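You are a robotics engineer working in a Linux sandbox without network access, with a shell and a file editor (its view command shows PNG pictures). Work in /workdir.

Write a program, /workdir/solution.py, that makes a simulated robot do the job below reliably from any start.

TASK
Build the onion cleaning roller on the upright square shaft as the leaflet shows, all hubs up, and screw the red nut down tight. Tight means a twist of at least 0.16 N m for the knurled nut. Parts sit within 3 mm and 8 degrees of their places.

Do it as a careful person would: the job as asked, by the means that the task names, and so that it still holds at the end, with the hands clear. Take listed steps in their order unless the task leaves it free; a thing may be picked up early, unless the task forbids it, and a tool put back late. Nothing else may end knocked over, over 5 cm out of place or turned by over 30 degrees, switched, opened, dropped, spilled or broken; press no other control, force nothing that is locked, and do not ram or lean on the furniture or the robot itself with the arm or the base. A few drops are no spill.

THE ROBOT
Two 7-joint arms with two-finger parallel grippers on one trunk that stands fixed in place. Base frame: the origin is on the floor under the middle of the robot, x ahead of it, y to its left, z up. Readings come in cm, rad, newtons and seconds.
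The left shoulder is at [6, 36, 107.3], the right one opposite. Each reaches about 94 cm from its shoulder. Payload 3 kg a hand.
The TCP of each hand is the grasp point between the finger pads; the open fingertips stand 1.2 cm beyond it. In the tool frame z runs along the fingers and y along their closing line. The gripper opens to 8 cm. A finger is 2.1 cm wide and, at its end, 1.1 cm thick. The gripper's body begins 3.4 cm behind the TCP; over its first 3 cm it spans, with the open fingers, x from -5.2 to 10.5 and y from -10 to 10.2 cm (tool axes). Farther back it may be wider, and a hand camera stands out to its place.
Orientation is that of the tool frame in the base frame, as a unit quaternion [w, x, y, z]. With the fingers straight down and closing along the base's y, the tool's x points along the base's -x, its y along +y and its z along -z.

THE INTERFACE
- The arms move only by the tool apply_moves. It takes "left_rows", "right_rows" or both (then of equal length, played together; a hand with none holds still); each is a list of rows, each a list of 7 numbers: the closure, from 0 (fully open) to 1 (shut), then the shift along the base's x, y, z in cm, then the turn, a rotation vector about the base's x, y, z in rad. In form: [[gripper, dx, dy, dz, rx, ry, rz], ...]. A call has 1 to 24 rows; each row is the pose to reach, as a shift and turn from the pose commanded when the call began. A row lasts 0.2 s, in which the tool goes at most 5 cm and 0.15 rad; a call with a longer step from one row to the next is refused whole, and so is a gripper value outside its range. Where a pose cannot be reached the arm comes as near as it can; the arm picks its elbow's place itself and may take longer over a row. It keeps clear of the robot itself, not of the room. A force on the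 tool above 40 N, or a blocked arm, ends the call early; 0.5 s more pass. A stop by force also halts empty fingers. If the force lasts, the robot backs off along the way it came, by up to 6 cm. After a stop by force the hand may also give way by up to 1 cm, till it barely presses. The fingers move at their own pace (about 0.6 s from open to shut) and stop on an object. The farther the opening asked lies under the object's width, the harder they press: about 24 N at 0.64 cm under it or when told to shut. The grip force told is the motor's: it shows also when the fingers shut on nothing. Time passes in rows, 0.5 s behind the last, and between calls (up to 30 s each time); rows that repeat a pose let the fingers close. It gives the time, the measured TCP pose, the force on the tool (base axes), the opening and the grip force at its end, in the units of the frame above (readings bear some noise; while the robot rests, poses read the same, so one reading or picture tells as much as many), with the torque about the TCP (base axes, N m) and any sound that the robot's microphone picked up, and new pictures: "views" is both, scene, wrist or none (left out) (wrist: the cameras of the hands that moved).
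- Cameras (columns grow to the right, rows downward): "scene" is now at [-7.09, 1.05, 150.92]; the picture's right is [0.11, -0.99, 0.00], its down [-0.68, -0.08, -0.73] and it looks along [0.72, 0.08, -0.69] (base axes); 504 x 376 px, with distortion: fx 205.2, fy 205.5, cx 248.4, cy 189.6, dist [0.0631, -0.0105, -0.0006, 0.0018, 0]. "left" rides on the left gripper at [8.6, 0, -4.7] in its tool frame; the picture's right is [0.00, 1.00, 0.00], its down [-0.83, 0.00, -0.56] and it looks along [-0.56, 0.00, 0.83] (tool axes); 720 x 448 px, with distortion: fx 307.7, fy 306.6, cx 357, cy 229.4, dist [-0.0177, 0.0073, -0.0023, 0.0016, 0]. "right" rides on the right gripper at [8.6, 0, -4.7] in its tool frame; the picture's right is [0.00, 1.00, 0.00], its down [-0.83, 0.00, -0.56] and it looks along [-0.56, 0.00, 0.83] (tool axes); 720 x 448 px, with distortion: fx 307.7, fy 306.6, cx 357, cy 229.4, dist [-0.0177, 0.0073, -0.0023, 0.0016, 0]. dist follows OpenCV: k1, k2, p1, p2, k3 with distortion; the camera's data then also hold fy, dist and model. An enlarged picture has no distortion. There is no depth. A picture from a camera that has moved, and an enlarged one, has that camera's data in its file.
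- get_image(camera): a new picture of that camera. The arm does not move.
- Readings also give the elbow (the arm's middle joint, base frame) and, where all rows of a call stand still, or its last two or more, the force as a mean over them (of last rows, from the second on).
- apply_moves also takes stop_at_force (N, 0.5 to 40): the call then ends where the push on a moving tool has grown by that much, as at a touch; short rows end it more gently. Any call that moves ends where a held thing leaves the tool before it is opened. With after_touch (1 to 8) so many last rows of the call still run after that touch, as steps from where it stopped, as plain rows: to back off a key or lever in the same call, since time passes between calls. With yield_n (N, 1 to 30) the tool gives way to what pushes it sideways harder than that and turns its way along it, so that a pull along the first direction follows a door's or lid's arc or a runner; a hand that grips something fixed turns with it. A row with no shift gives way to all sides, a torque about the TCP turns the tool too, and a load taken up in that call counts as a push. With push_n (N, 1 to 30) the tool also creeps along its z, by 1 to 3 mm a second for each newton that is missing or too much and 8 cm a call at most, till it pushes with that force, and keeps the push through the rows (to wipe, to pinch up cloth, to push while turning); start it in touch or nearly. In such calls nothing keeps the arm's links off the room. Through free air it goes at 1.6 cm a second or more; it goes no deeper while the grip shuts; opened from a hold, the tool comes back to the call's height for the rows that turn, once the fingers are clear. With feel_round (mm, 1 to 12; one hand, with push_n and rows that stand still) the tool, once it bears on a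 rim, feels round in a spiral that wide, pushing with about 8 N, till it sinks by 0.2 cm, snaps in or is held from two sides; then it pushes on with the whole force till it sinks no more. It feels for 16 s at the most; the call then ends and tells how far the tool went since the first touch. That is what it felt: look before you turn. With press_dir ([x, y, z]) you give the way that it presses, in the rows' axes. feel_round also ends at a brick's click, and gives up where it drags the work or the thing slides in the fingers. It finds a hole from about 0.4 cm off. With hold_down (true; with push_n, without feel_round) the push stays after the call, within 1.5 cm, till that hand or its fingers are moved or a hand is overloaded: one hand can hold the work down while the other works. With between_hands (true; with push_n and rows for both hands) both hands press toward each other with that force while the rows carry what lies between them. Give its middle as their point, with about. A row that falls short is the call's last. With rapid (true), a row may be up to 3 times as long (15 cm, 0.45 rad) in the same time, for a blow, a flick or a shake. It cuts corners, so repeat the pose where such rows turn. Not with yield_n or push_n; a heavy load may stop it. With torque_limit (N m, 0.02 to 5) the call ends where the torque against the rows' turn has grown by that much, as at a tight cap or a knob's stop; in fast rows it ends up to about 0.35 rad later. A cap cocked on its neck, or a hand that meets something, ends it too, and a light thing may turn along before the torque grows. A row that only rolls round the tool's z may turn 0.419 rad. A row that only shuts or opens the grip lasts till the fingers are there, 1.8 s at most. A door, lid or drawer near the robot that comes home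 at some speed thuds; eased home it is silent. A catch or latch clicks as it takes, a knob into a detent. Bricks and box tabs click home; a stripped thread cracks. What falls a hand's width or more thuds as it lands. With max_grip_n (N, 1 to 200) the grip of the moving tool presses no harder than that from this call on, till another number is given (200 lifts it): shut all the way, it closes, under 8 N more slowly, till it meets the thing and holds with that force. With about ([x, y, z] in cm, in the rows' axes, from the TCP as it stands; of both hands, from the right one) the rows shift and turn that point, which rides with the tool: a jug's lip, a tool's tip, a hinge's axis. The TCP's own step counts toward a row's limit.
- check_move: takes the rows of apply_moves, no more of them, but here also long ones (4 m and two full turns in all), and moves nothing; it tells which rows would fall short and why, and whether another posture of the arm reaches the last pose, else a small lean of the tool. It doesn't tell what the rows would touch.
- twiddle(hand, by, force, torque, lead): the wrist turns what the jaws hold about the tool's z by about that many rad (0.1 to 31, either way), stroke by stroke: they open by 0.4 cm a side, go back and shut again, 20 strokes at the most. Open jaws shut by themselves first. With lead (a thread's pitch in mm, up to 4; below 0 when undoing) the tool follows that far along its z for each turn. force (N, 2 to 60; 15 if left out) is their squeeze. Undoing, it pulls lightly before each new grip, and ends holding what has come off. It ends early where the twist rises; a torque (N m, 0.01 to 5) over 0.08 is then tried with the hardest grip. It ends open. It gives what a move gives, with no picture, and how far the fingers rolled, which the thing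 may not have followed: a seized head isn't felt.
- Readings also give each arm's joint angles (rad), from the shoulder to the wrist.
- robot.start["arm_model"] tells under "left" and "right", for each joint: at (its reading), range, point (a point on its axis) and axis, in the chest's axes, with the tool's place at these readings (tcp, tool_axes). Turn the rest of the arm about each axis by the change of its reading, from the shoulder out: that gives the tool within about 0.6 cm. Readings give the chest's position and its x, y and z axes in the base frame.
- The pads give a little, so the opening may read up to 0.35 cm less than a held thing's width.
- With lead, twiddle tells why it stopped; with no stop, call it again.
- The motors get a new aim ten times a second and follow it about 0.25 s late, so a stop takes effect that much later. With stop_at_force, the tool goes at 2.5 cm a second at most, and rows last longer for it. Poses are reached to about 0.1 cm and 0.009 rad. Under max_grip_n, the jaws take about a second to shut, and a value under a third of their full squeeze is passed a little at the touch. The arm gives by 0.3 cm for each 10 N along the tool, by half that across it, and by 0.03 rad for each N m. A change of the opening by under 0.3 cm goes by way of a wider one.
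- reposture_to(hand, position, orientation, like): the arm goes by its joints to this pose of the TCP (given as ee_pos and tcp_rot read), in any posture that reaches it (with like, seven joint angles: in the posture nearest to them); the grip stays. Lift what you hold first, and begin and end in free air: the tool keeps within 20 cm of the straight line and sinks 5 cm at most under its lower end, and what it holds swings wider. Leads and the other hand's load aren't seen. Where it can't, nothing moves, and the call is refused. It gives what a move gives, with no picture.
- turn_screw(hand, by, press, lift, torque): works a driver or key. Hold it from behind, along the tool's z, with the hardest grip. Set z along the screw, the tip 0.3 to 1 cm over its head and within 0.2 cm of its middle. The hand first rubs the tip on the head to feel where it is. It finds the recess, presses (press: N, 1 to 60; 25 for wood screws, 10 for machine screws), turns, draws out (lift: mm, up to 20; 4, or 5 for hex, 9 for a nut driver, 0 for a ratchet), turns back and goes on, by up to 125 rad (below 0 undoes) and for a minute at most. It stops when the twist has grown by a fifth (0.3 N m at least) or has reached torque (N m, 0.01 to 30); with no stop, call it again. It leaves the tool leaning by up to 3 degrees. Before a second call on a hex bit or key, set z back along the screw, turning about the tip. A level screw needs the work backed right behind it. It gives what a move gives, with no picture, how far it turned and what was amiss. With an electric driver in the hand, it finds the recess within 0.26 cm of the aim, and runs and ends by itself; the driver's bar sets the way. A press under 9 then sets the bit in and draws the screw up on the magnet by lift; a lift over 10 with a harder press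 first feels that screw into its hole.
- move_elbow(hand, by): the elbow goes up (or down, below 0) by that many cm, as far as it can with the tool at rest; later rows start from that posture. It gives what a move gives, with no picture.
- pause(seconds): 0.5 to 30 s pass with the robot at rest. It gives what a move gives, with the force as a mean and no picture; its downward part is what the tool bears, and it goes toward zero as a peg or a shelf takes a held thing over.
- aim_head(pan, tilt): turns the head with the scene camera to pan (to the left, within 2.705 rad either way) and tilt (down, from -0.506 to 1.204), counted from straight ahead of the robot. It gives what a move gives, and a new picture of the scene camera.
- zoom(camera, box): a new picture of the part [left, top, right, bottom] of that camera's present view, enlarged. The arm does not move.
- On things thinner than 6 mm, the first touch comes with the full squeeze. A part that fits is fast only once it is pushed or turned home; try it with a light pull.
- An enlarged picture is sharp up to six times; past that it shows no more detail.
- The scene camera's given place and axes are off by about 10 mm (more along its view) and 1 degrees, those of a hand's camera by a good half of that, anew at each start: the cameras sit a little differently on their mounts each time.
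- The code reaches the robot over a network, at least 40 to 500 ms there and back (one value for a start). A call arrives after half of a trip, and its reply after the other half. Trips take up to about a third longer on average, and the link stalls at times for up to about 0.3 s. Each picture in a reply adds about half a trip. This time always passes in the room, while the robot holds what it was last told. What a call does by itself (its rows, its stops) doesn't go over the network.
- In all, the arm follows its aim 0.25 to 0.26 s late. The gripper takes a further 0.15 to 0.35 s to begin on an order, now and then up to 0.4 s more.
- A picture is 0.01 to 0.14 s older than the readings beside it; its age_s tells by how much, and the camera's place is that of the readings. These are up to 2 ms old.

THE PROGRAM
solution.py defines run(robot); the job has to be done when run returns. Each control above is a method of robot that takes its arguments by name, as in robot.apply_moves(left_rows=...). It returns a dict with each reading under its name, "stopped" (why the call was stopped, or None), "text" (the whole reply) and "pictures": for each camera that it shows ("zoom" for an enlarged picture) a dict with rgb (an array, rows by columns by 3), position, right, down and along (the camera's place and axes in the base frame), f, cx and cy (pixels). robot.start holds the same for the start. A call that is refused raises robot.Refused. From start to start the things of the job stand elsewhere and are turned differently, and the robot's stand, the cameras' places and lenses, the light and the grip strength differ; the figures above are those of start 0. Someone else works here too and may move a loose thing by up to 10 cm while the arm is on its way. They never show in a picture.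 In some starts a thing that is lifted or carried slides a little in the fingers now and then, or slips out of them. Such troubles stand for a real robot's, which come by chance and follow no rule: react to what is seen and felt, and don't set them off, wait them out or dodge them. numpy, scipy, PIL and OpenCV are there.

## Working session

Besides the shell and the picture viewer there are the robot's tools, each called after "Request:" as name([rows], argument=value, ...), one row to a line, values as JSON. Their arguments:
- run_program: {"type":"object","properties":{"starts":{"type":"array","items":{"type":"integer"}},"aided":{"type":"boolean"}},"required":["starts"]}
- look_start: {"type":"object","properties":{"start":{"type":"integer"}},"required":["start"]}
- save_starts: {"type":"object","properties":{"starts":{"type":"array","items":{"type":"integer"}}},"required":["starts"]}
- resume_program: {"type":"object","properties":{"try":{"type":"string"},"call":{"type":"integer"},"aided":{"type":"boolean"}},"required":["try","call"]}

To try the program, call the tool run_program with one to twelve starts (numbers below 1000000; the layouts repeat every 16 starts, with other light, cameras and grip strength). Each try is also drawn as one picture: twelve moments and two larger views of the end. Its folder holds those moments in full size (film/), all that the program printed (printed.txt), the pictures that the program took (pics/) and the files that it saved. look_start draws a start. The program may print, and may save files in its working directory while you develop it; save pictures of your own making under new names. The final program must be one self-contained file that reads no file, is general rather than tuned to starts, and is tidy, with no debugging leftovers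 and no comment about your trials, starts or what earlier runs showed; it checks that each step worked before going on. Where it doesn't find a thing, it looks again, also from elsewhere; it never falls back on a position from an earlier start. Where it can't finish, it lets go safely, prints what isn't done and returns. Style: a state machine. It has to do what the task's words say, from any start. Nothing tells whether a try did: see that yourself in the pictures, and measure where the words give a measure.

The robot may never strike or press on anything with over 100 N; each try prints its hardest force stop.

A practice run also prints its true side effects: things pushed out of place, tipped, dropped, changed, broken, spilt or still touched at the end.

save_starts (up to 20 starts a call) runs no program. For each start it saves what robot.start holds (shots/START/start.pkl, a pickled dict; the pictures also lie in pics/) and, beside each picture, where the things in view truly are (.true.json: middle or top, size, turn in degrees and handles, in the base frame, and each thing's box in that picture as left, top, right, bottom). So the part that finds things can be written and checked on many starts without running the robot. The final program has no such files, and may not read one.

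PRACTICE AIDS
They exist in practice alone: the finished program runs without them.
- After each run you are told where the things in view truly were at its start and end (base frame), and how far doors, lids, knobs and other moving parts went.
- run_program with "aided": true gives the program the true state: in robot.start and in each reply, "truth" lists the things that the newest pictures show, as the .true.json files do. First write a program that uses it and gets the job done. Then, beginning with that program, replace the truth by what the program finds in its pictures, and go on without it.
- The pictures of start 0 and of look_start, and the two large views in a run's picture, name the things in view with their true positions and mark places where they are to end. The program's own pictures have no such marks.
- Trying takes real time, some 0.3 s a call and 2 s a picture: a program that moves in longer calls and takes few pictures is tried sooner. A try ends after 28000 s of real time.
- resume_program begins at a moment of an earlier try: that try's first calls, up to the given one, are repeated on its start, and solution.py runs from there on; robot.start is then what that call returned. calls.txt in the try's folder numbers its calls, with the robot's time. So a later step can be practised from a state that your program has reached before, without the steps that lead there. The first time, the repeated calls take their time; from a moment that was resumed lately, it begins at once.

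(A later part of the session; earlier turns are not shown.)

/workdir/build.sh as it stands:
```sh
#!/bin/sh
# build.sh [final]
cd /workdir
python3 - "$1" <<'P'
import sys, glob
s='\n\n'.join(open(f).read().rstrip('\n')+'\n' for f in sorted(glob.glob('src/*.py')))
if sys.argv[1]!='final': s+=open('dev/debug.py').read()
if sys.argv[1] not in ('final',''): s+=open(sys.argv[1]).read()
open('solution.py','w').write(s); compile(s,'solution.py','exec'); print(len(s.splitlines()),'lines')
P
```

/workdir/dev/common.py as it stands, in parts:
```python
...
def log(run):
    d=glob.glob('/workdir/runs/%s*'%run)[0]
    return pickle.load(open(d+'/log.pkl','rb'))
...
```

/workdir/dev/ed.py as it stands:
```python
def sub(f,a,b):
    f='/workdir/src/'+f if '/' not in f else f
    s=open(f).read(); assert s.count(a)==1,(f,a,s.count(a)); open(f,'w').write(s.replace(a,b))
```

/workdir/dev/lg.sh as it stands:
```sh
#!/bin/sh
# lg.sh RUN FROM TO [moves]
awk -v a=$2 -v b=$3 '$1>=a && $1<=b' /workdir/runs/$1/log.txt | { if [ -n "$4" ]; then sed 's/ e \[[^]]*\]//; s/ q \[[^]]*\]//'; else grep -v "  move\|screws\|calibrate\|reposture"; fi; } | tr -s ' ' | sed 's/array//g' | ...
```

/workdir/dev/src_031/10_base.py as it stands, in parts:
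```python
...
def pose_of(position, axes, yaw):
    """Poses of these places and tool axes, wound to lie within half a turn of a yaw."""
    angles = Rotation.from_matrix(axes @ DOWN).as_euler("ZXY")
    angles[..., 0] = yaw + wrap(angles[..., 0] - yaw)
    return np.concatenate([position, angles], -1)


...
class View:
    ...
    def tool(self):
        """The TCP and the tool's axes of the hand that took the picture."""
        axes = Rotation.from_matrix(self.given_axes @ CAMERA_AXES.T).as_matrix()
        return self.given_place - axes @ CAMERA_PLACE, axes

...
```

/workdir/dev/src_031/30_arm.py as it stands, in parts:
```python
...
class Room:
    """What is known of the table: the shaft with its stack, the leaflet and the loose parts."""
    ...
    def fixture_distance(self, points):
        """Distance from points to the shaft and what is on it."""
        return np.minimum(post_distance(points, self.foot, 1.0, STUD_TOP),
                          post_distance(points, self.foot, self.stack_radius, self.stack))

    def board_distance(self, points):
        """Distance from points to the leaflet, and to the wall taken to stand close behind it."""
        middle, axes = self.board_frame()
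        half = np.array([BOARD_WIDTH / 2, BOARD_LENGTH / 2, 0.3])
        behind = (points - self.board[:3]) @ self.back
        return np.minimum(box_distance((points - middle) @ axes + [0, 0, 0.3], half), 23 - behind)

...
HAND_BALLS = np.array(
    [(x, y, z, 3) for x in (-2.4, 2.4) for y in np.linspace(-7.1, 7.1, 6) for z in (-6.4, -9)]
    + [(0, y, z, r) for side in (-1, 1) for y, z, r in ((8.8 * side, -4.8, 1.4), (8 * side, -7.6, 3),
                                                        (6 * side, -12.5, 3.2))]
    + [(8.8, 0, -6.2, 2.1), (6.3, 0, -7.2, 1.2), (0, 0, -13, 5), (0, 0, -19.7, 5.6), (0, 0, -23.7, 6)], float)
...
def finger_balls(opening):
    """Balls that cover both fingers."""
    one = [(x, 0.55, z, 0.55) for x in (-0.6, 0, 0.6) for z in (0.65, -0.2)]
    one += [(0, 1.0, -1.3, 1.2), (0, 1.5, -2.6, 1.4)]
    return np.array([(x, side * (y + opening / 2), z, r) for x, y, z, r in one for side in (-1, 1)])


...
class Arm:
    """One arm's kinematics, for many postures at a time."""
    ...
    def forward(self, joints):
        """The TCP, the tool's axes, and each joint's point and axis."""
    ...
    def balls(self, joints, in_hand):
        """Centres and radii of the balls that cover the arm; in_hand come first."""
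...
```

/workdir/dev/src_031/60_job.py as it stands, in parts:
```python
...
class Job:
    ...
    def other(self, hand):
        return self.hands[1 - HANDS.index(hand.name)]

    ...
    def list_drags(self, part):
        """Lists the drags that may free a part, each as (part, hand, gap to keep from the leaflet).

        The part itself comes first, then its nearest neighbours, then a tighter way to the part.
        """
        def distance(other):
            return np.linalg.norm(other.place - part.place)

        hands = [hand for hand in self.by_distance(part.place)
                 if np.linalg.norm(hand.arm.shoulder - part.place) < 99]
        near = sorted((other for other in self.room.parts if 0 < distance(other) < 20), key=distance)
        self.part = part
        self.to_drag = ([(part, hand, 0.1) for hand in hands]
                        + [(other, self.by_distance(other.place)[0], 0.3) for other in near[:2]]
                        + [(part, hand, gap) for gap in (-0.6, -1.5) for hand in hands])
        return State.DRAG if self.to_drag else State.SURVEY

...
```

```bash
cd /workdir/dev; sed -n 1,200p mock.py | cut -c1-200 | head -90; W=230 ./lg.sh 032_start126 272 280 m | grep "move r"; grep "^ 27[3-9]" ../runs/032_start126/log.txt | grep -o "q \[[^]]*\]"
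```

```text
"""Kinematic dry run of the state machine: mock.py [jitter seed] layouts"""
from common import *
L=pickle.load(open('/workdir/dev/layouts.pkl','rb'))
class R: pass
def dry(s,seed=0,step=None,x=0,y=0,mode=0):
    r=R(); r.start=start(s); job=Job(r); P,B=L[s]; P=P.copy(); P[2]=74; B=B.copy(); B[2]=74
    rng=np.random.default_rng(seed*100+s)
    room=job.room=Room(P,B); room.yaw=0
    true=[Part(KN[t['name']],np.r_[t['centre'][:2],74.],1,turn_z(np.radians(t['yaw']))) for t in truth(s)]
    if seed:
        room.parts=true
        for p in true:
            p.axes=turn_z(rng.uniform(0,7))
            for _ in range(20):
                q=p.place+np.r_[rng.uniform(-4,4,2),0]
                if room.can_slide(p,q-p.place) and np.linalg.norm(q-P)>10: p.place=q; break
    worst=[9,9]; out=[]
    for h in job.hands:
        h.shaft=P,room.yaw
        def play(poses,h=h,**o):
            for p in poses:
                J=h.joints[None]
                for _ in range(2): J=h.arm.toward(J,p[None])
                h.joints=J[0]; c,rad=h.arm.balls(J,finger_balls(h.opening))
                b=(room.board_distance(c)-rad).min(); sl=h.arm.slack(J,p[None])[0]
                if os.environ.get('V') and (b<-0.05 or sl<-.11): print(job._s,job.step,h.name,p,J[0],h.arm.forward(J)[0][0])
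                if b<-0.05 or sl<-.11: out.append('!%s:%s(b%.1f s%.2f)'%(job._s,h.name[0],b,sl)) if not out or not out[-1].startswith('!') else 0
                worst[0]=min(worst[0],b); worst[1]=min(worst[1],sl)
            if 'push_n' in o and job._s=='drag': job._t.place=job._t.place+(poses[-1]-h.pose)[:3]; out.append('by%s'%(poses[-1]-h.pose)[:2].round(1)); job._t.axes=job._t.tilt.T@job._t.axes; job._t.pla
            h.pose=h.measured=np.array(poses[-1]); h.opening=OPENING*(1-h.closure)
            if h.closure==1: h.opening=6 if job._s=='turn_over' else 2*job.kind.grip_radius-.1
            return True
        def unwind(h=h):
            h.joints=h.imagined(h.pose,np.array(PLAIN_POSTURE)).joints; out.append('U')
        h.unwind=unwind; h.play=play; h.look=lambda:None
    def inspect(part,view):
        t=min(true,key=lambda t:np.linalg.norm(t.place-part.place)+9*(t.kind is not part.kind)); job._t=t
        n=Part(t.kind,t.place.copy(),1,t.axes); room.parts=distinct([n],[p for p in room.parts if p is not part]); return n
    job.inspect=job.relist=inspect; job.measure_held=lambda:None
    def survey():
        deep, wide = ((0, 21), (-10, 27), (10, 29))[(job.tries[State.SURVEY] - 1) % 3]
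        for side in (-1,0,1):
            spot=room.middle + deep * room.back + side * wide * np.cross(room.back, UP)
            job.use(job.by_distance(spot)[0]); job.look_down_at(spot,42)
        room.parts=[Part(t.kind,t.place.copy(),1) for t in true]; return State.APPROACH
    job.survey=survey
    def fos():
        true.remove(job._t); return Part(job.kind,room.on_shaft(job.seat),axes=np.eye(3))
    job.find_on_shaft=fos
    def tighten(): job.fitted=True; job.let_go(); return State.CHECK
    job.tighten=tighten
    for st in State:
        n=st.name.lower()
        if hasattr(job,n):
            def g(f=getattr(job,n),n=n):
                job._s=n
                if n in('drag','set_down') or n=='survey' and job.step: out.append('%s%d%s'%(n.upper(),job.step,str(job.to_drag[0][0].place[:2].round())+job.to_drag[0][1].name[0] if n=='drag' else '')
                if os.environ.get('V') and n in('approach','carry','drag'): print(n,job.step,job.hand.name,job.hand.pose,job.hand.joints)
                if n=='approach' and job.tries[State.APPROACH]>1: out.append('A%d'%job.step)
                if n=='grip' and job.contact[5]>.35: out.append('%d:%s%.2f'%(job.step,job.part.place[:2].round(),job.contact[5]))
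                if n=='turn_over': out.append('TURN%s%s->%s'%(job.hand.name[0],job.contact[[0,1,3]].round(1),job.tipping[-1][[0,1,3]].round(1))); job._t.place=np.r_[job.tipping[-1][:2],74.]; job._t.ax
                return f()
            setattr(job,n,g)
    t0=time.time(); job._s='start'; job.use(job.by_distance(P)[0])
    if step is not None:
        for k in STEPS[:step]: true.remove(min((t for t in true if t.kind is k),key=lambda t:np.linalg.norm(t.place-P)))
        t=min((t for t in true if t.kind is STEPS[step]),key=lambda t:np.linalg.norm(t.place-P)); t.place=np.r_[x,y,74.]
        if mode&2: d=(t.place-P)/np.linalg.norm(t.place-P); t.place[2]+=.6; t.axes=turn(np.cross(UP,d)*.18)@t.axes
        if mode&1: t.axes=t.axes@DOWN
        true[:]=[u for u in true if u is t or np.linalg.norm(u.place-t.place)>u.kind.radius+t.kind.radius and (u.kind is not t.kind)]
        job.step=step; room.stack=job.seat; room.stack_radius=max([2.9]+[k.radius for k in STEPS[:step]]); out.append('%d@%d,%d'%(step,x,y))
        def check(): return State.DONE
        job.check=check
    try: job.run(State.SURVEY); res='ok'
    except Stuck as e: res='**STUCK %d %s**'%(job.step,e)
    print(s,seed,res,round(time.time()-t0),np.array(worst),' '.join(out),flush=True)
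if __name__=='__main__':
    for a in sys.argv[1:]:
        dry(*map(int,a.split(':')))
 273 1032.6 move right 15 {} [93.36, -28.3, 104.47] F [0.9, 0.6, 0.1] w 7.96 
 274 1037.3 move right 20 {'stop_at_force': 6} [93.33, -28.24, 94.53] F [0.2, -0.1, 0.2] w 7.96 
 275 1042.0 move right 20 {'stop_at_force': 6} [93.41, -28.26, 84.61] F [0.8, 0.1, -0.3] w 7.96 
 276 1045.7 move right 15 {'stop_at_force': 6} [93.35, -28.25, 77.6] F [0.0, 0.1, 0.7] w 7.96 
 277 1050.0 move right 18 {'stop_at_force': 6} [93.42, -36.24, 77.51] F [0.9, 0.4, -0.1] w 7.96 
 278 1052.0 move right 7 {'stop_at_force': 4} [93.39, -36.2, 76.43] F [0.4, -0.2, 0.4] w 7.96 
 279 1057.3 move right 23 {'push_n': 4, 'press_dir': [0, 0, -1]} [93.45, -28.28, 76.33] F [0.8, -0.6, 2.8] w 7.99 
 280 1061.8 move right 19 {} [93.39, -28.15, 104.1] F [-0.2, -0.5, -1.1] w 7.98 
q [-0.24  0.98  0.57  0.96 -0.41  0.72 -3.28]
q [-0.24  1.08  0.53  1.03 -0.44  0.55 -3.26]
q [-0.2   1.27  0.5   0.94 -0.47  0.45 -3.28]
q [-0.15  1.46  0.5   0.74 -0.46  0.44 -3.33]
q [-0.27  1.47  0.56  0.76 -0.44  0.46 -3.48]
q [-0.26  1.5   0.56  0.71 -0.43  0.46 -3.5 ]
q [-0.13  1.52  0.5   0.65 -0.45  0.46 -3.36]
```

```bash
cd /workdir/dev; cat > t50.py <<'E'
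from common import *
from scipy.optimize import minimize
st=pickle.load(open('/workdir/runs/032_start126/first.pkl','rb')); arm=Arm(st,'right')
e=[e for e in log('032_start126') if e['n']==272][0]
room=Room(e['foot'],np.array([66.0,-37.25,73.99,4.625])); room.yaw=e['yaw']; room.stack=e['stack']; room.stack_radius=4.1
print(arm.limits.T)
star=np.array([92.84,-43.56,74.0]); fingers=finger_balls(8)
names=['f']*len(fingers)+['h%d'%i for i in range(len(HAND_BALLS))]+['fa%d'%i for i in range(10)]+['e']*3
def ev(q,side,pt):
    c,r=arm.balls(q[None],fingers); c=c[0]; tcp,tool,_,_=arm.forward(q[None]); tcp,tool=tcp[0],tool[0]
    tip=tcp+tool@np.array([-0.9*np.sign(tool[2,0]+1e-9)*1,side*4.55,1.2]); other=tcp+tool@np.array([0,-side*4.55,1.2])
    b=room.board_distance(c)-r; fx=room.fixture_distance(c)-r-.5; h=(c[:,2]-74-r-.6)[len(fingers):]
    return tip-pt,b,np.r_[fx,h,other[2]-74.6],tcp,tool
rng=np.random.default_rng(0)
for label,pt in (('bore',star+[0,0,1.4]),('arm',star+[0.5,3.4,0.6]),('arm2',star+[-2.4,2.6,0.6])):
  for maxroll in (0.02,0.5):
    res=[]
    for k in range(24):
        side=rng.choice([-1,1]); q0=np.array([-0.2,1.4,rng.uniform(-1.5,1.5),0.8,rng.uniform(-1,1),0.5,rng.uniform(-3.4,2)])
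        cons=[dict(type='eq',fun=lambda x:ev(x[:7],side,pt)[0]),dict(type='ineq',fun=lambda x:(lambda v:np.r_[v[1]-x[7],v[2],10*(maxroll-v[4][2,1]),10*(maxroll+v[4][2,1]),10*(-v[4][2,2]-0.55)])(ev(x[:7],side,pt)))]
        lo,hi=arm.limits[:,0]+.12,arm.limits[:,1]-.12; lo[3]=.62
        r=minimize(lambda x:-x[7],np.r_[q0,-5],constraints=cons,bounds=list(zip(lo,hi))+[(-20,20)],method='SLSQP',options=dict(maxiter=60))
        v=ev(r.x[:7],side,pt)
        if np.abs(v[0]).max()<.05 and v[2].min()>-.05: res.append((v[1].min(),side,r.x[:7],pose_of(v[3],v[4],0),[names[i] for i in np.flatnonzero(v[1]<v[1].min()+.05)]))
    res.sort(key=lambda r:-r[0]); last=None
    for r in res[:12]:
        if last is None or abs(r[0]-last)>.15: print(label,maxroll,'%.2f'%r[0],*r[1:]); last=r[0]
E
timeout 560 python3 t50.py
```

```text
[[-2.86 -1.73 -2.86  0.1  -2.86 -0.58 -3.65]
 [ 2.86  1.73  2.86  3.04  2.86  3.12  2.08]]
bore 0.02 -1.33 -1 [-0.12  1.43  0.17  0.62  0.    0.77 -0.56] [ 91.32 -39.22  76.75   0.43  -0.02  -0.36] ['h15', 'h16']
bore 0.02 -2.07 1 [ 2.74 -1.58 -2.22  0.71 -1.21  0.65 -2.9 ] [ 92.77 -38.98  76.8   -3.09   0.02   0.52] ['h9', 'h11', 'fa9']
bore 0.02 -2.67 1 [-0.13  1.3   0.06  0.86  0.51  0.71  1.9 ] [ 89.79 -40.15  76.82  -2.37   0.01   0.51] ['h4', 'h7', 'h32']
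bore 0.02 -2.82 -1 [ 0.07  1.5  -0.25  0.62  0.    0.44  0.4 ] [ 94.14 -39.17  76.81  -0.28  -0.02  -0.62] ['h13']
bore 0.02 -3.05 1 [ 0.13  1.55 -0.46  0.62 -0.59  0.3  -1.85] [ 94.67 -39.34  76.74   2.64   0.02   0.94] ['h10', 'h28']
bore 0.02 -3.27 1 [ 0.21  1.54 -0.32  0.66  1.57 -0.03  1.96] [ 92.54 -38.96  76.72   3.1    0.02   0.99] ['h29']
bore 0.5 -1.42 -1 [-0.03  1.45 -0.    0.62  0.    0.66 -0.23] [ 92.36 -38.9   76.43   0.18  -0.09  -0.4 ] ['h13', 'h15', 'h30']
bore 0.5 -1.65 1 [ 0.05  1.49 -0.39  0.62  0.    0.48 -0.29] [ 94.06 -46.54  78.95   0.29  -0.52  -0.44] ['h17', 'h19', 'h20']
bore 0.5 -2.22 1 [-0.02  1.46 -0.24  0.62  0.    0.61  0.1 ] [ 92.49 -47.73  77.74  -0.14  -0.2   -0.48] ['h17', 'h19', 'h32']
bore 0.5 -2.39 1 [-0.43  1.49  0.85  0.79 -1.7   0.87  0.86] [ 91.52 -47.19  78.23  -0.36  -0.31  -0.61] ['h15', 'h17', 'h26']
bore 0.5 -2.59 1 [ 0.14  1.47 -0.39  0.78 -0.26  0.23 -2.48] [ 93.83 -38.93  76.15   2.89   0.16   0.78] ['h10', 'h11', 'h28']
bore 0.5 -2.74 1 [ 0.15  1.4  -0.36  0.75 -0.75  0.81  1.12] [ 90.44 -45.92  78.81  -0.71  -0.48  -0.83] ['h0', 'h12', 'h14']
bore 0.5 -2.97 -1 [ 0.21  1.61 -0.84  0.65  1.26  0.38  1.96] [ 94.42 -46.33  78.97  -2.65   0.52   0.58] ['h0', 'h3', 'h32']
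bore 0.5 -3.16 1 [-2.74 -1.51  2.13  1.1   2.36  1.09  1.29] [ 89.56 -40.35  76.75  -2.46   0.01   0.99] ['h2', 'h32', 'fa0']
arm 0.02 -0.54 -1 [-0.07  1.46  0.15  0.62  0.    0.67 -0.43] [ 92.13 -35.73  75.97   0.34  -0.02  -0.42] ['h13', 'h30']
arm 0.02 -0.87 -1 [-0.32  1.55  0.8   0.62 -0.63  0.84 -0.71] [ 90.62 -36.47  75.97   0.72  -0.02  -0.4 ] ['h30', 'h31']
arm 0.02 -1.04 -1 [ 0.27  1.61 -1.08  0.62  1.61  1.09 -1.29] [ 90.21 -36.8   75.98   0.82  -0.02  -0.43] ['h16', 'h31']
arm 0.02 -1.33 -1 [ 0.1   1.46 -0.1   0.62 -0.86  1.   -1.35] [ 88.95 -41.5   75.99   1.93  -0.02   0.83] ['f', 'h27']
arm 0.02 -2.29 1 [ 0.34  1.55 -0.6   0.72  1.94  0.17  1.86] [ 92.6  -35.68  76.11  -3.08  -0.02   0.96] ['h8', 'h11', 'h28']
arm 0.02 -2.47 1 [-0.05  1.46 -0.09  0.62 -0.08  0.64  0.37] [ 92.01 -44.52  76.08  -0.36  -0.    -0.44] ['h16', 'h17', 'h26']
arm 0.5 -0.13 1 [-0.2   1.5   0.51  0.62 -0.45  0.72 -3.53] [ 91.8  -35.81  75.88  -2.72   0.04   0.4 ] ['h8', 'h9', 'h11']
arm 0.5 -0.61 -1 [ 0.07  1.51 -0.37  0.62  0.    0.41 -3.43] [ 94.57 -43.12  78.16  -2.82   0.52   0.49] ['h7', 'h9']
arm 0.5 -0.90 -1 [-0.21  1.46  0.41  0.62 -0.11  0.86 -1.04] [ 90.01 -36.97  75.89   0.89  -0.04  -0.38] ['h16', 'h31']
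arm 0.5 -1.39 -1 [ 0.04  1.49 -0.07  0.62  0.    0.5   0.04] [ 93.51 -35.54  75.86  -0.    -0.05  -0.54] ['h12', 'h13']
arm 0.5 -1.60 1 [ 0.18  1.58 -0.49  0.62 -0.16  0.27 -2.35] [ 94.55 -35.67  75.74   2.82   0.07   0.83] ['h10']
arm2 0.02 -0.81 1 [ 0.18  1.46 -0.64  0.62  0.83  1.12  1.96] [ 87.22 -37.64  75.85  -2.21   0.01   0.14] ['h6', 'h8']
arm2 0.02 -1.03 -1 [-0.14  1.5   0.69  0.64 -1.55  1.37 -1.15] [ 85.89 -41.37  76.03   1.7   -0.02   0.78] ['f', 'f']
arm2 0.02 -1.32 1 [ 0.07  1.47 -0.14  0.62 -0.33  0.6  -2.25] [ 92.94 -37.2   76.19   2.58  -0.02   0.58] ['h27', 'h28']
arm2 0.02 -1.57 -1 [-0.29  1.6   0.94  0.62 -1.54  0.82  0.96] [ 92.57 -36.92  76.04  -0.45  -0.01  -0.55] ['h12', 'h25']
arm2 0.02 -2.10 1 [-0.02  1.42  0.03  0.62 -0.01  0.83 -3.31] [ 90.3  -36.35  75.9   -2.99   0.02   0.26] ['h10', 'h11']
arm2 0.02 -2.63 1 [ 0.26  1.29 -0.51  1.14  0.45  0.33  0.27] [ 88.56 -45.07  76.18  -0.46  -0.02  -0.55] ['h5', 'h17', 'h26']
arm2 0.5 -0.80 -1 [-0.07  1.4   0.1   0.62  0.    1.04 -0.94] [ 87.38 -37.49  75.85   0.88  -0.01  -0.13] ['h14', 'h30', 'h31']
arm2 0.5 -1.03 -1 [ 0.24  1.54 -0.63  0.62 -0.22  0.57  1.93] [ 93.62 -39.67  77.94  -1.23   0.45  -0.74] ['h0']
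arm2 0.5 -1.21 -1 [-0.08  1.42  0.16  0.62 -0.1   0.92 -0.43] [ 89.18 -36.52  75.87   0.41  -0.02  -0.2 ] ['h13', 'h14']
arm2 0.5 -2.22 -1 [-0.19  1.45  0.39  0.62 -0.11  0.81 -0.05] [ 91.08 -36.97  77.18  -0.04   0.27  -0.31] ['h13', 'h14', 'h26']
arm2 0.5 -2.37 1 [ 0.17  1.48 -0.54  0.62  0.    0.8   0.06] [ 91.1  -44.17  78.1    0.05  -0.52  -0.29] ['h14', 'h30']
arm2 0.5 -2.62 -1 [-0.53  1.54  1.12  1.   -2.15  1.16 -2.23] [ 89.42 -43.98  78.17   2.81   0.52   0.64] ['h8', 'h10', 'h28']
```

```bash
cd /workdir; PYTHONPATH=dev python3 - <<'E'
from ed import sub
sub('60_job.py', "for gap in (-0.6, -1.5) for hand in hands]", "for gap in (-0.6, -1.5, -2.2) for hand in hands]")
E
grep -l "crack" runs/*/log.txt | head; ./build.sh
```

```text
1725 lines
```

Request:
run_program(starts=[122,123,124,125,142,158,174,190])

```text
start 122: the program ran to its end; ended at 865 s after 286 calls; force stops 0; side effects: none; picture: runs/033_start122/film.png
truly, at the start (base frame, cm): ball bearing middle [70.1, -10.1, 74.6], turned -81.0 degrees; end flange middle [77.5, -7.8, 74.6], turned -91.0 degrees; blue star middle [61.6, 18.4, 74.9], turned -77.0 degrees; white spacer middle [60.0, -8.1, 74.5], turned -87.0 degrees; yellow star middle [63.4, 31.9, 74.9], turned -98.0 degrees; white spacer middle [61.5, -14.4, 74.5], turned -86.0 degrees; blue star middle [75.5, 34.4, 74.9], turned -76.0 degrees; white spacer middle [61.5, -19.3, 74.5], turned -85.0 degrees; yellow star middle [91.5, 33.3, 74.9], turned -80.0 degrees; white spacer middle [62.5, -25.0, 74.5], turned -123.0 degrees; blue star middle [78.9, 19.4, 74.9], turned -55.0 degrees; end flange middle [79.0, -17.5, 74.6], turned -89.0 degrees; ball bearing middle [70.5, -18.6, 74.6], turned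 -93.0 degrees; white spacer middle [68.7, -28.3, 74.5], turned -132.0 degrees; drive pulley middle [88.4, -27.0, 74.8], turned -66.0 degrees; knurled nut middle [80.4, -24.0, 74.8], turned 78.0 degrees
truly, at the end (base frame, cm): ball bearing middle [67.5, 4.0, 77.0], turned -59.0 degrees; end flange middle [67.5, 4.1, 78.2], turned -90.0 degrees; blue star middle [67.5, 4.0, 79.8], turned -90.0 degrees; yellow star middle [67.5, 4.0, 82.7], turned -90.0 degrees; white spacer middle [67.5, 4.1, 84.1], turned -66.0 degrees; blue star middle [67.5, 4.1, 91.3], turned -90.0 degrees; white spacer middle [67.5, 4.0, 87.0], turned -63.0 degrees; yellow star middle [67.5, 4.0, 88.4], turned -90.0 degrees; white spacer middle [67.4, 4.0, 89.9], turned -102.0 degrees; blue star middle [67.5, 4.0, 85.5], turned -91.0 degrees; end flange middle [67.5, 4.0, 92.8], turned -90.0 degrees; ball bearing middle [67.5, 4.0, 94.1], turned -70.0 degrees; white spacer middle [67.5, 4.0, 95.2], turned -109.0 degrees; drive pulley middle [67.5, 4.0, 96.6], turned -90.0 degrees; knurled nut middle [67.5, 4.0, 98.2], turned 105.0 degrees
calls 286 sim 865.0 real 984 cpu 135

start 123: the program ran to its end; ended at 883 s after 292 calls; force stops 0; side effects: none; picture: runs/033_start123/film.png
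truly, at the start (base frame, cm): ball bearing middle [72.8, -7.5, 74.6], turned -89.0 degrees; end flange middle [81.4, -2.2, 74.6], turned -94.0 degrees; blue star middle [62.9, 17.6, 74.9], turned -70.0 degrees; white spacer middle [64.8, -7.2, 74.5], turned -80.0 degrees; yellow star middle [63.7, 34.0, 74.9], turned -93.0 degrees; white spacer middle [58.9, -14.7, 74.5], turned -80.0 degrees; blue star middle [75.4, 31.9, 74.9], turned -77.0 degrees; white spacer middle [61.2, -20.7, 74.5], turned -94.0 degrees; yellow star middle [92.7, 34.3, 74.9], turned -85.0 degrees; white spacer middle [62.5, -29.0, 74.5], turned -88.0 degrees; blue star middle [77.5, 20.4, 74.9], turned -95.0 degrees; end flange middle [81.3, -15.7, 74.6], turned -122.0 degrees; ball bearing middle [70.2, -17.8, 74.6], turned -103.0 degrees; white spacer middle [68.9, -28.8, 74.5], turned -127.0 degrees; drive pulley middle [89.5, -26.9, 74.8], turned -110.0 degrees; knurled nut middle [79.5, -27.0, 74.8], turned 121.0 degrees
truly, at the end (base frame, cm): ball bearing middle [67.5, 4.0, 77.0], turned -93.0 degrees; end flange middle [67.5, 4.0, 78.2], turned -90.0 degrees; blue star middle [67.5, 4.0, 79.8], turned -90.0 degrees; white spacer middle [67.4, 4.0, 81.2], turned -80.0 degrees; yellow star middle [67.5, 4.0, 82.7], turned -91.0 degrees; white spacer middle [67.5, 4.0, 84.1], turned -58.0 degrees; blue star middle [67.5, 4.0, 91.3], turned -90.0 degrees; white spacer middle [67.5, 4.0, 87.0], turned -72.0 degrees; yellow star middle [67.5, 4.0, 88.4], turned -90.0 degrees; white spacer middle [67.5, 4.0, 95.2], turned -66.0 degrees; blue star middle [67.5, 4.0, 85.5], turned -90.0 degrees; end flange middle [67.5, 4.0, 92.8], turned -90.0 degrees; ball bearing middle [67.5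, 4.1, 94.1], turned -81.0 degrees; white spacer middle [67.5, 4.0, 89.9], turned -106.0 degrees; drive pulley middle [67.5, 4.0, 96.6], turned -90.0 degrees; knurled nut middle [67.5, 4.0, 98.2], turned 90.0 degrees
calls 292 sim 883.3 real 1009 cpu 138

start 124: the program ran to its end; ended at 945 s after 291 calls; force stops 0; side effects: none; picture: runs/033_start124/film.png
truly, at the start (base frame, cm): ball bearing middle [68.4, -10.8, 74.6], turned -87.0 degrees; end flange middle [79.4, -2.0, 74.6], turned -93.0 degrees; blue star middle [61.3, 16.3, 74.9], turned -74.0 degrees; white spacer middle [59.7, -4.2, 74.5], turned -114.0 degrees; yellow star middle [62.0, 31.7, 74.9], turned -84.0 degrees; white spacer middle [60.1, -10.7, 74.5], turned -95.0 degrees; blue star middle [73.9, 33.9, 74.9], turned -60.0 degrees; white spacer middle [59.0, -17.7, 74.5], turned -92.0 degrees; yellow star middle [87.7, 34.0, 74.9], turned -101.0 degrees; white spacer middle [61.7, -24.5, 74.5], turned -116.0 degrees; blue star middle [74.5, 20.4, 74.9], turned -94.0 degrees; end flange middle [80.2, -12.4, 74.6], turned -85.0 degrees; ball bearing middle [71.6, -18.5, 74.6], turned -73.0 degrees; white spacer middle [68.3, -24.5, 74.5], turned -98.0 degrees; drive pulley middle [87.6, -27.0, 74.8], turned -57.0 degrees; knurled nut middle [78.9, -27.8, 74.8], turned 112.0 degrees
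truly, at the end (base frame, cm): ball bearing middle [67.5, 4.0, 77.0], turned -84.0 degrees; end flange middle [67.5, 4.1, 78.2], turned -90.0 degrees; blue star middle [67.5, 4.0, 79.8], turned -90.0 degrees; white spacer middle [67.5, 4.0, 81.2], turned -91.0 degrees; yellow star middle [67.5, 4.0, 82.7], turned -90.0 degrees; white spacer middle [67.5, 4.0, 84.1], turned -95.0 degrees; blue star middle [67.5, 4.0, 91.3], turned -90.0 degrees; white spacer middle [67.5, 4.1, 87.0], turned -70.0 degrees; yellow star middle [67.5, 4.1, 88.4], turned -90.0 degrees; white spacer middle [67.5, 4.0, 95.2], turned -95.0 degrees; blue star middle [67.5, 4.1, 85.5], turned -90.0 degrees; end flange middle [67.5, 4.0, 92.8], turned -90.0 degrees; ball bearing middle [67.4, 4.0, 94.1], turned -50.0 degrees; white spacer middle [67.5, 4.0, 89.9], turned -75.0 degrees; drive pulley middle [67.5, 4.1, 96.6], turned -91.0 degrees; knurled nut middle [67.5, 4.0, 98.2], turned 136.0 degrees
calls 291 sim 944.4 real 1052 cpu 142

start 125: the program ran to its end; ended at 1033 s after 359 calls; force stops 0; side effects: none; picture: runs/033_start125/film.png
truly, at the start (base frame, cm): ball bearing middle [69.9, -10.5, 74.6], turned -84.0 degrees; end flange middle [78.1, -3.6, 74.6], turned -123.0 degrees; blue star middle [62.6, 17.3, 74.9], turned -80.0 degrees; white spacer middle [60.3, -7.0, 74.5], turned -114.0 degrees; yellow star middle [61.4, 29.1, 74.9], turned -87.0 degrees; white spacer middle [61.7, -13.3, 74.5], turned -107.0 degrees; blue star middle [76.1, 33.1, 74.9], turned -88.0 degrees; white spacer middle [61.0, -20.4, 74.5], turned -98.0 degrees; yellow star middle [90.6, 31.3, 74.9], turned -73.0 degrees; white spacer middle [58.4, -29.6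, 74.5], turned -111.0 degrees; blue star middle [75.9, 21.3, 74.9], turned -77.0 degrees; end flange middle [79.9, -16.8, 74.6], turned -78.0 degrees; ball bearing middle [69.0, -17.6, 74.6], turned -70.0 degrees; white spacer middle [70.2, -26.7, 74.5], turned -97.0 degrees; drive pulley middle [88.5, -25.7, 74.8], turned -113.0 degrees; knurled nut middle [76.2, -24.3, 74.8], turned 96.0 degrees
truly, at the end (base frame, cm): ball bearing middle [67.5, 4.0, 77.0], turned -61.0 degrees; end flange middle [67.5, 4.0, 78.2], turned -90.0 degrees; blue star middle [67.5, 4.0, 79.8], turned -89.0 degrees; yellow star middle [67.5, 4.0, 82.7], turned -90.0 degrees; white spacer middle [67.5, 4.0, 84.1], turned -85.0 degrees; blue star middle [67.5, 4.0, 91.3], turned -90.0 degrees; white spacer middle [67.5, 4.1, 87.0], turned -75.0 degrees; yellow star middle [67.5, 4.0, 88.4], turned -90.0 degrees; white spacer middle [67.5, 4.0, 95.2], turned -89.0 degrees; blue star middle [67.5, 4.0, 85.5], turned -90.0 degrees; end flange middle [67.5, 4.0, 92.8], turned -91.0 degrees; ball bearing middle [67.5, 3.9, 94.1], turned -47.0 degrees; white spacer middle [67.5, 4.0, 89.9], turned -73.0 degrees; drive pulley middle [67.5, 4.0, 96.6], turned -90.0 degrees; knurled nut middle [67.5, 4.0, 98.2], turned 118.0 degrees
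calls 359 sim 1032.8 real 1191 cpu 180

start 142: the program ran to its end; ended at 1735 s after 419 calls; force stops 0; side effects: none; picture: runs/033_start142/film.png
truly, at the start (base frame, cm): ball bearing middle [62.8, -30.9, 74.6], turned -138.0 degrees; end flange middle [54.2, -25.4, 74.6], turned -162.0 degrees; blue star middle [77.7, -13.8, 74.9], turned -171.0 degrees; white spacer middle [54.5, -15.1, 74.5], turned 172.0 degrees; yellow star middle [90.2, -11.4, 74.9], turned -164.0 degrees; white spacer middle [48.1, -10.7, 74.5], turned 163.0 degrees; blue star middle [91.9, -25.3, 74.9], turned -162.0 degrees; white spacer middle [40.9, -8.5, 74.5], turned -168.0 degrees; yellow star middle [92.8, -43.6, 74.9], turned -179.0 degrees; white spacer middle [31.8, -10.9, 74.5], turned 169.0 degrees; blue star middle [80.9, -28.7, 74.9], turned 180.0 degrees; end flange middle [44.2, -27.2, 74.6], turned -161.0 degrees; ball bearing middle [44.0, -17.8, 74.6], turned -173.0 degrees; white spacer middle [37.4, -17.7, 74.5], turned 169.0 degrees; drive pulley middle [33.9, -38.4, 74.8], turned 167.0 degrees; knurled nut middle [36.0, -25.7, 74.8], turned -6.0 degrees
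truly, at the end (base frame, cm): ball bearing middle [64.0, -17.5, 77.0], turned -115.0 degrees; end flange middle [64.0, -17.5, 78.2], turned 180.0 degrees; blue star middle [64.0, -17.5, 79.8], turned 180.0 degrees; white spacer middle [64.1, -17.5, 81.2], turned 170.0 degrees; yellow star middle [64.0, -17.5, 82.7], turned -180.0 degrees; white spacer middle [64.0, -17.5, 84.1], turned 164.0 degrees; blue star middle [64.0, -17.5, 91.3], turned -90.0 degrees; white spacer middle [64.0, -17.5, 87.0], turned 167.0 degrees; yellow star middle [64.0, -17.5, 88.4], turned -180.0 degrees; blue star middle [64.0, -17.5, 85.5], turned -180.0 degrees; end flange middle [64.0, -17.5, 92.8], turned 180.0 degrees; ball bearing middle [64.0, -17.5, 94.1], turned -150.0 degrees; drive pulley middle [64.0, -17.5, 96.6], turned -90.0 degrees; knurled nut middle [64.0, -17.5, 98.2], turned -50.0 degrees; leaflet middle [63.6, -48.8, 87.3], turned 176.0 degrees
calls 419 sim 1734.5 real 2041 cpu 639

start 158: the program ran to its end; ended at 2205 s after 486 calls; force stops 0; side effects: none; picture: runs/033_start158/film.png
truly, at the start (base frame, cm): ball bearing middle [62.8, -30.9, 74.6], turned -138.0 degrees; end flange middle [54.2, -25.4, 74.6], turned -162.0 degrees; blue star middle [77.7, -13.8, 74.9], turned -171.0 degrees; white spacer middle [54.5, -15.1, 74.5], turned 172.0 degrees; yellow star middle [90.2, -11.4, 74.9], turned -164.0 degrees; white spacer middle [48.1, -10.7, 74.5], turned 163.0 degrees; blue star middle [91.9, -25.3, 74.9], turned -162.0 degrees; white spacer middle [40.9, -8.5, 74.5], turned -168.0 degrees; yellow star middle [92.8, -43.6, 74.9], turned -179.0 degrees; white spacer middle [31.8, -10.9, 74.5], turned 169.0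 degrees; blue star middle [80.9, -28.7, 74.9], turned 180.0 degrees; end flange middle [44.2, -27.2, 74.6], turned -161.0 degrees; ball bearing middle [44.0, -17.8, 74.6], turned -173.0 degrees; white spacer middle [37.4, -17.7, 74.5], turned 169.0 degrees; drive pulley middle [33.9, -38.4, 74.8], turned 167.0 degrees; knurled nut middle [36.0, -25.7, 74.8], turned -6.0 degrees
truly, at the end (base frame, cm): end flange middle [59.4, -21.0, 75.6], turned -165.0 degrees; blue star middle [64.0, -17.5, 79.8], turned 180.0 degrees; yellow star middle [64.0, -17.5, 82.7], turned -180.0 degrees; blue star middle [64.0, -17.5, 91.3], turned -90.0 degrees; yellow star middle [64.0, -17.5, 88.4], turned -180.0 degrees; white spacer middle [31.8, -10.9, 74.5], turned 169.0 degrees; blue star middle [64.0, -17.5, 85.5], turned -180.0 degrees; end flange middle [64.0, -17.5, 78.2], turned 180.0 degrees; ball bearing middle [36.1, -16.5, 74.6], turned -173.0 degrees; drive pulley middle [33.9, -38.4, 74.8], turned 167.0 degrees; knurled nut middle [36.0, -25.7, 74.8], turned -6.0 degrees; leaflet middle [63.6, -48.2, 87.3], turned 174.0 degrees
Not done: drag did not succeed. Still to fit: end flange, ball bearing, white spacer, drive pulley, knurled nut.
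calls 486 sim 2205.1 real 3191 cpu 1585

start 174: the program ran to its end; ended at 1237 s after 349 calls; force stops 0; side effects: none; picture: runs/033_start174/film.png
truly, at the start (base frame, cm): ball bearing middle [62.8, -30.9, 74.6], turned -138.0 degrees; end flange middle [54.2, -25.4, 74.6], turned -162.0 degrees; blue star middle [77.7, -13.8, 74.9], turned -171.0 degrees; white spacer middle [54.5, -15.1, 74.5], turned 172.0 degrees; yellow star middle [90.2, -11.4, 74.9], turned -164.0 degrees; white spacer middle [48.1, -10.7, 74.5], turned 163.0 degrees; blue star middle [91.9, -25.3, 74.9], turned -162.0 degrees; white spacer middle [40.9, -8.5, 74.5], turned -168.0 degrees; yellow star middle [92.8, -43.6, 74.9], turned -179.0 degrees; white spacer middle [31.8, -10.9, 74.5], turned 169.0 degrees; blue star middle [80.9, -28.7, 74.9], turned 180.0 degrees; end flange middle [44.2, -27.2, 74.6], turned -161.0 degrees; ball bearing middle [44.0, -17.8, 74.6], turned -173.0 degrees; white spacer middle [37.4, -17.7, 74.5], turned 169.0 degrees; drive pulley middle [33.9, -38.4, 74.8], turned 167.0 degrees; knurled nut middle [36.0, -25.7, 74.8], turned -6.0 degrees
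truly, at the end (base frame, cm): ball bearing middle [64.0, -17.5, 77.0], turned -106.0 degrees; end flange middle [64.0, -17.5, 78.2], turned 179.0 degrees; blue star middle [64.0, -17.5, 79.8], turned -178.0 degrees; white spacer middle [64.0, -17.5, 81.2], turned 173.0 degrees; yellow star middle [64.0, -17.5, 82.7], turned -180.0 degrees; white spacer middle [64.0, -17.5, 84.1], turned 163.0 degrees; blue star middle [64.0, -17.5, 91.3], turned -90.0 degrees; yellow star middle [64.0, -17.5, 88.4], turned 180.0 degrees; blue star middle [64.0, -17.5, 85.5], turned 180.0 degrees; end flange middle [64.0, -17.5, 92.8], turned 180.0 degrees; ball bearing middle [64.1, -17.5, 94.1], turned -173.0 degrees; drive pulley middle [64.0, -17.5, 96.6], turned -180.0 degrees; knurled nut middle [64.0, -17.5, 98.2], turned -64.0 degrees; leaflet middle [64.5, -48.0, 87.3], turned 173.0 degrees
calls 349 sim 1237.1 real 1516 cpu 341

start 190: the program ran to its end; ended at 1244 s after 348 calls; force stops 0; side effects: none; picture: runs/033_start190/film.png
truly, at the start (base frame, cm): ball bearing middle [62.8, -30.9, 74.6], turned -138.0 degrees; end flange middle [54.2, -25.4, 74.6], turned -162.0 degrees; blue star middle [77.7, -13.8, 74.9], turned -171.0 degrees; white spacer middle [54.5, -15.1, 74.5], turned 172.0 degrees; yellow star middle [90.2, -11.4, 74.9], turned -164.0 degrees; white spacer middle [48.1, -10.7, 74.5], turned 163.0 degrees; blue star middle [91.9, -25.3, 74.9], turned -162.0 degrees; white spacer middle [40.9, -8.5, 74.5], turned -168.0 degrees; yellow star middle [92.8, -43.6, 74.9], turned -179.0 degrees; white spacer middle [31.8, -10.9, 74.5], turned 169.0 degrees; blue star middle [80.9, -28.7, 74.9], turned 180.0 degrees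; end flange middle [44.2, -27.2, 74.6], turned -161.0 degrees; ball bearing middle [44.0, -17.8, 74.6], turned -173.0 degrees; white spacer middle [37.4, -17.7, 74.5], turned 169.0 degrees; drive pulley middle [33.9, -38.4, 74.8], turned 167.0 degrees; knurled nut middle [36.0, -25.7, 74.8], turned -6.0 degrees
truly, at the end (base frame, cm): ball bearing middle [64.0, -17.5, 77.0], turned -94.0 degrees; end flange middle [64.0, -17.5, 78.2], turned -179.0 degrees; blue star middle [64.0, -17.5, 79.8], turned 180.0 degrees; white spacer middle [64.0, -17.5, 81.2], turned -172.0 degrees; yellow star middle [64.0, -17.5, 82.7], turned -180.0 degrees; blue star middle [64.0, -17.5, 91.3], turned -90.0 degrees; yellow star middle [64.0, -17.5, 88.4], turned 180.0 degrees; blue star middle [64.0, -17.5, 85.5], turned 180.0 degrees; end flange middle [64.0, -17.5, 92.8], turned -180.0 degrees; ball bearing middle [64.0, -17.5, 94.1], turned -151.0 degrees; drive pulley middle [64.0, -17.5, 96.6], turned -90.0 degrees; knurled nut middle [64.0, -17.5, 98.2], turned 61.0 degrees; leaflet middle [64.6, -48.0, 87.3], turned 173.0 degrees
calls 348 sim 1244.0 real 1463 cpu 317
```

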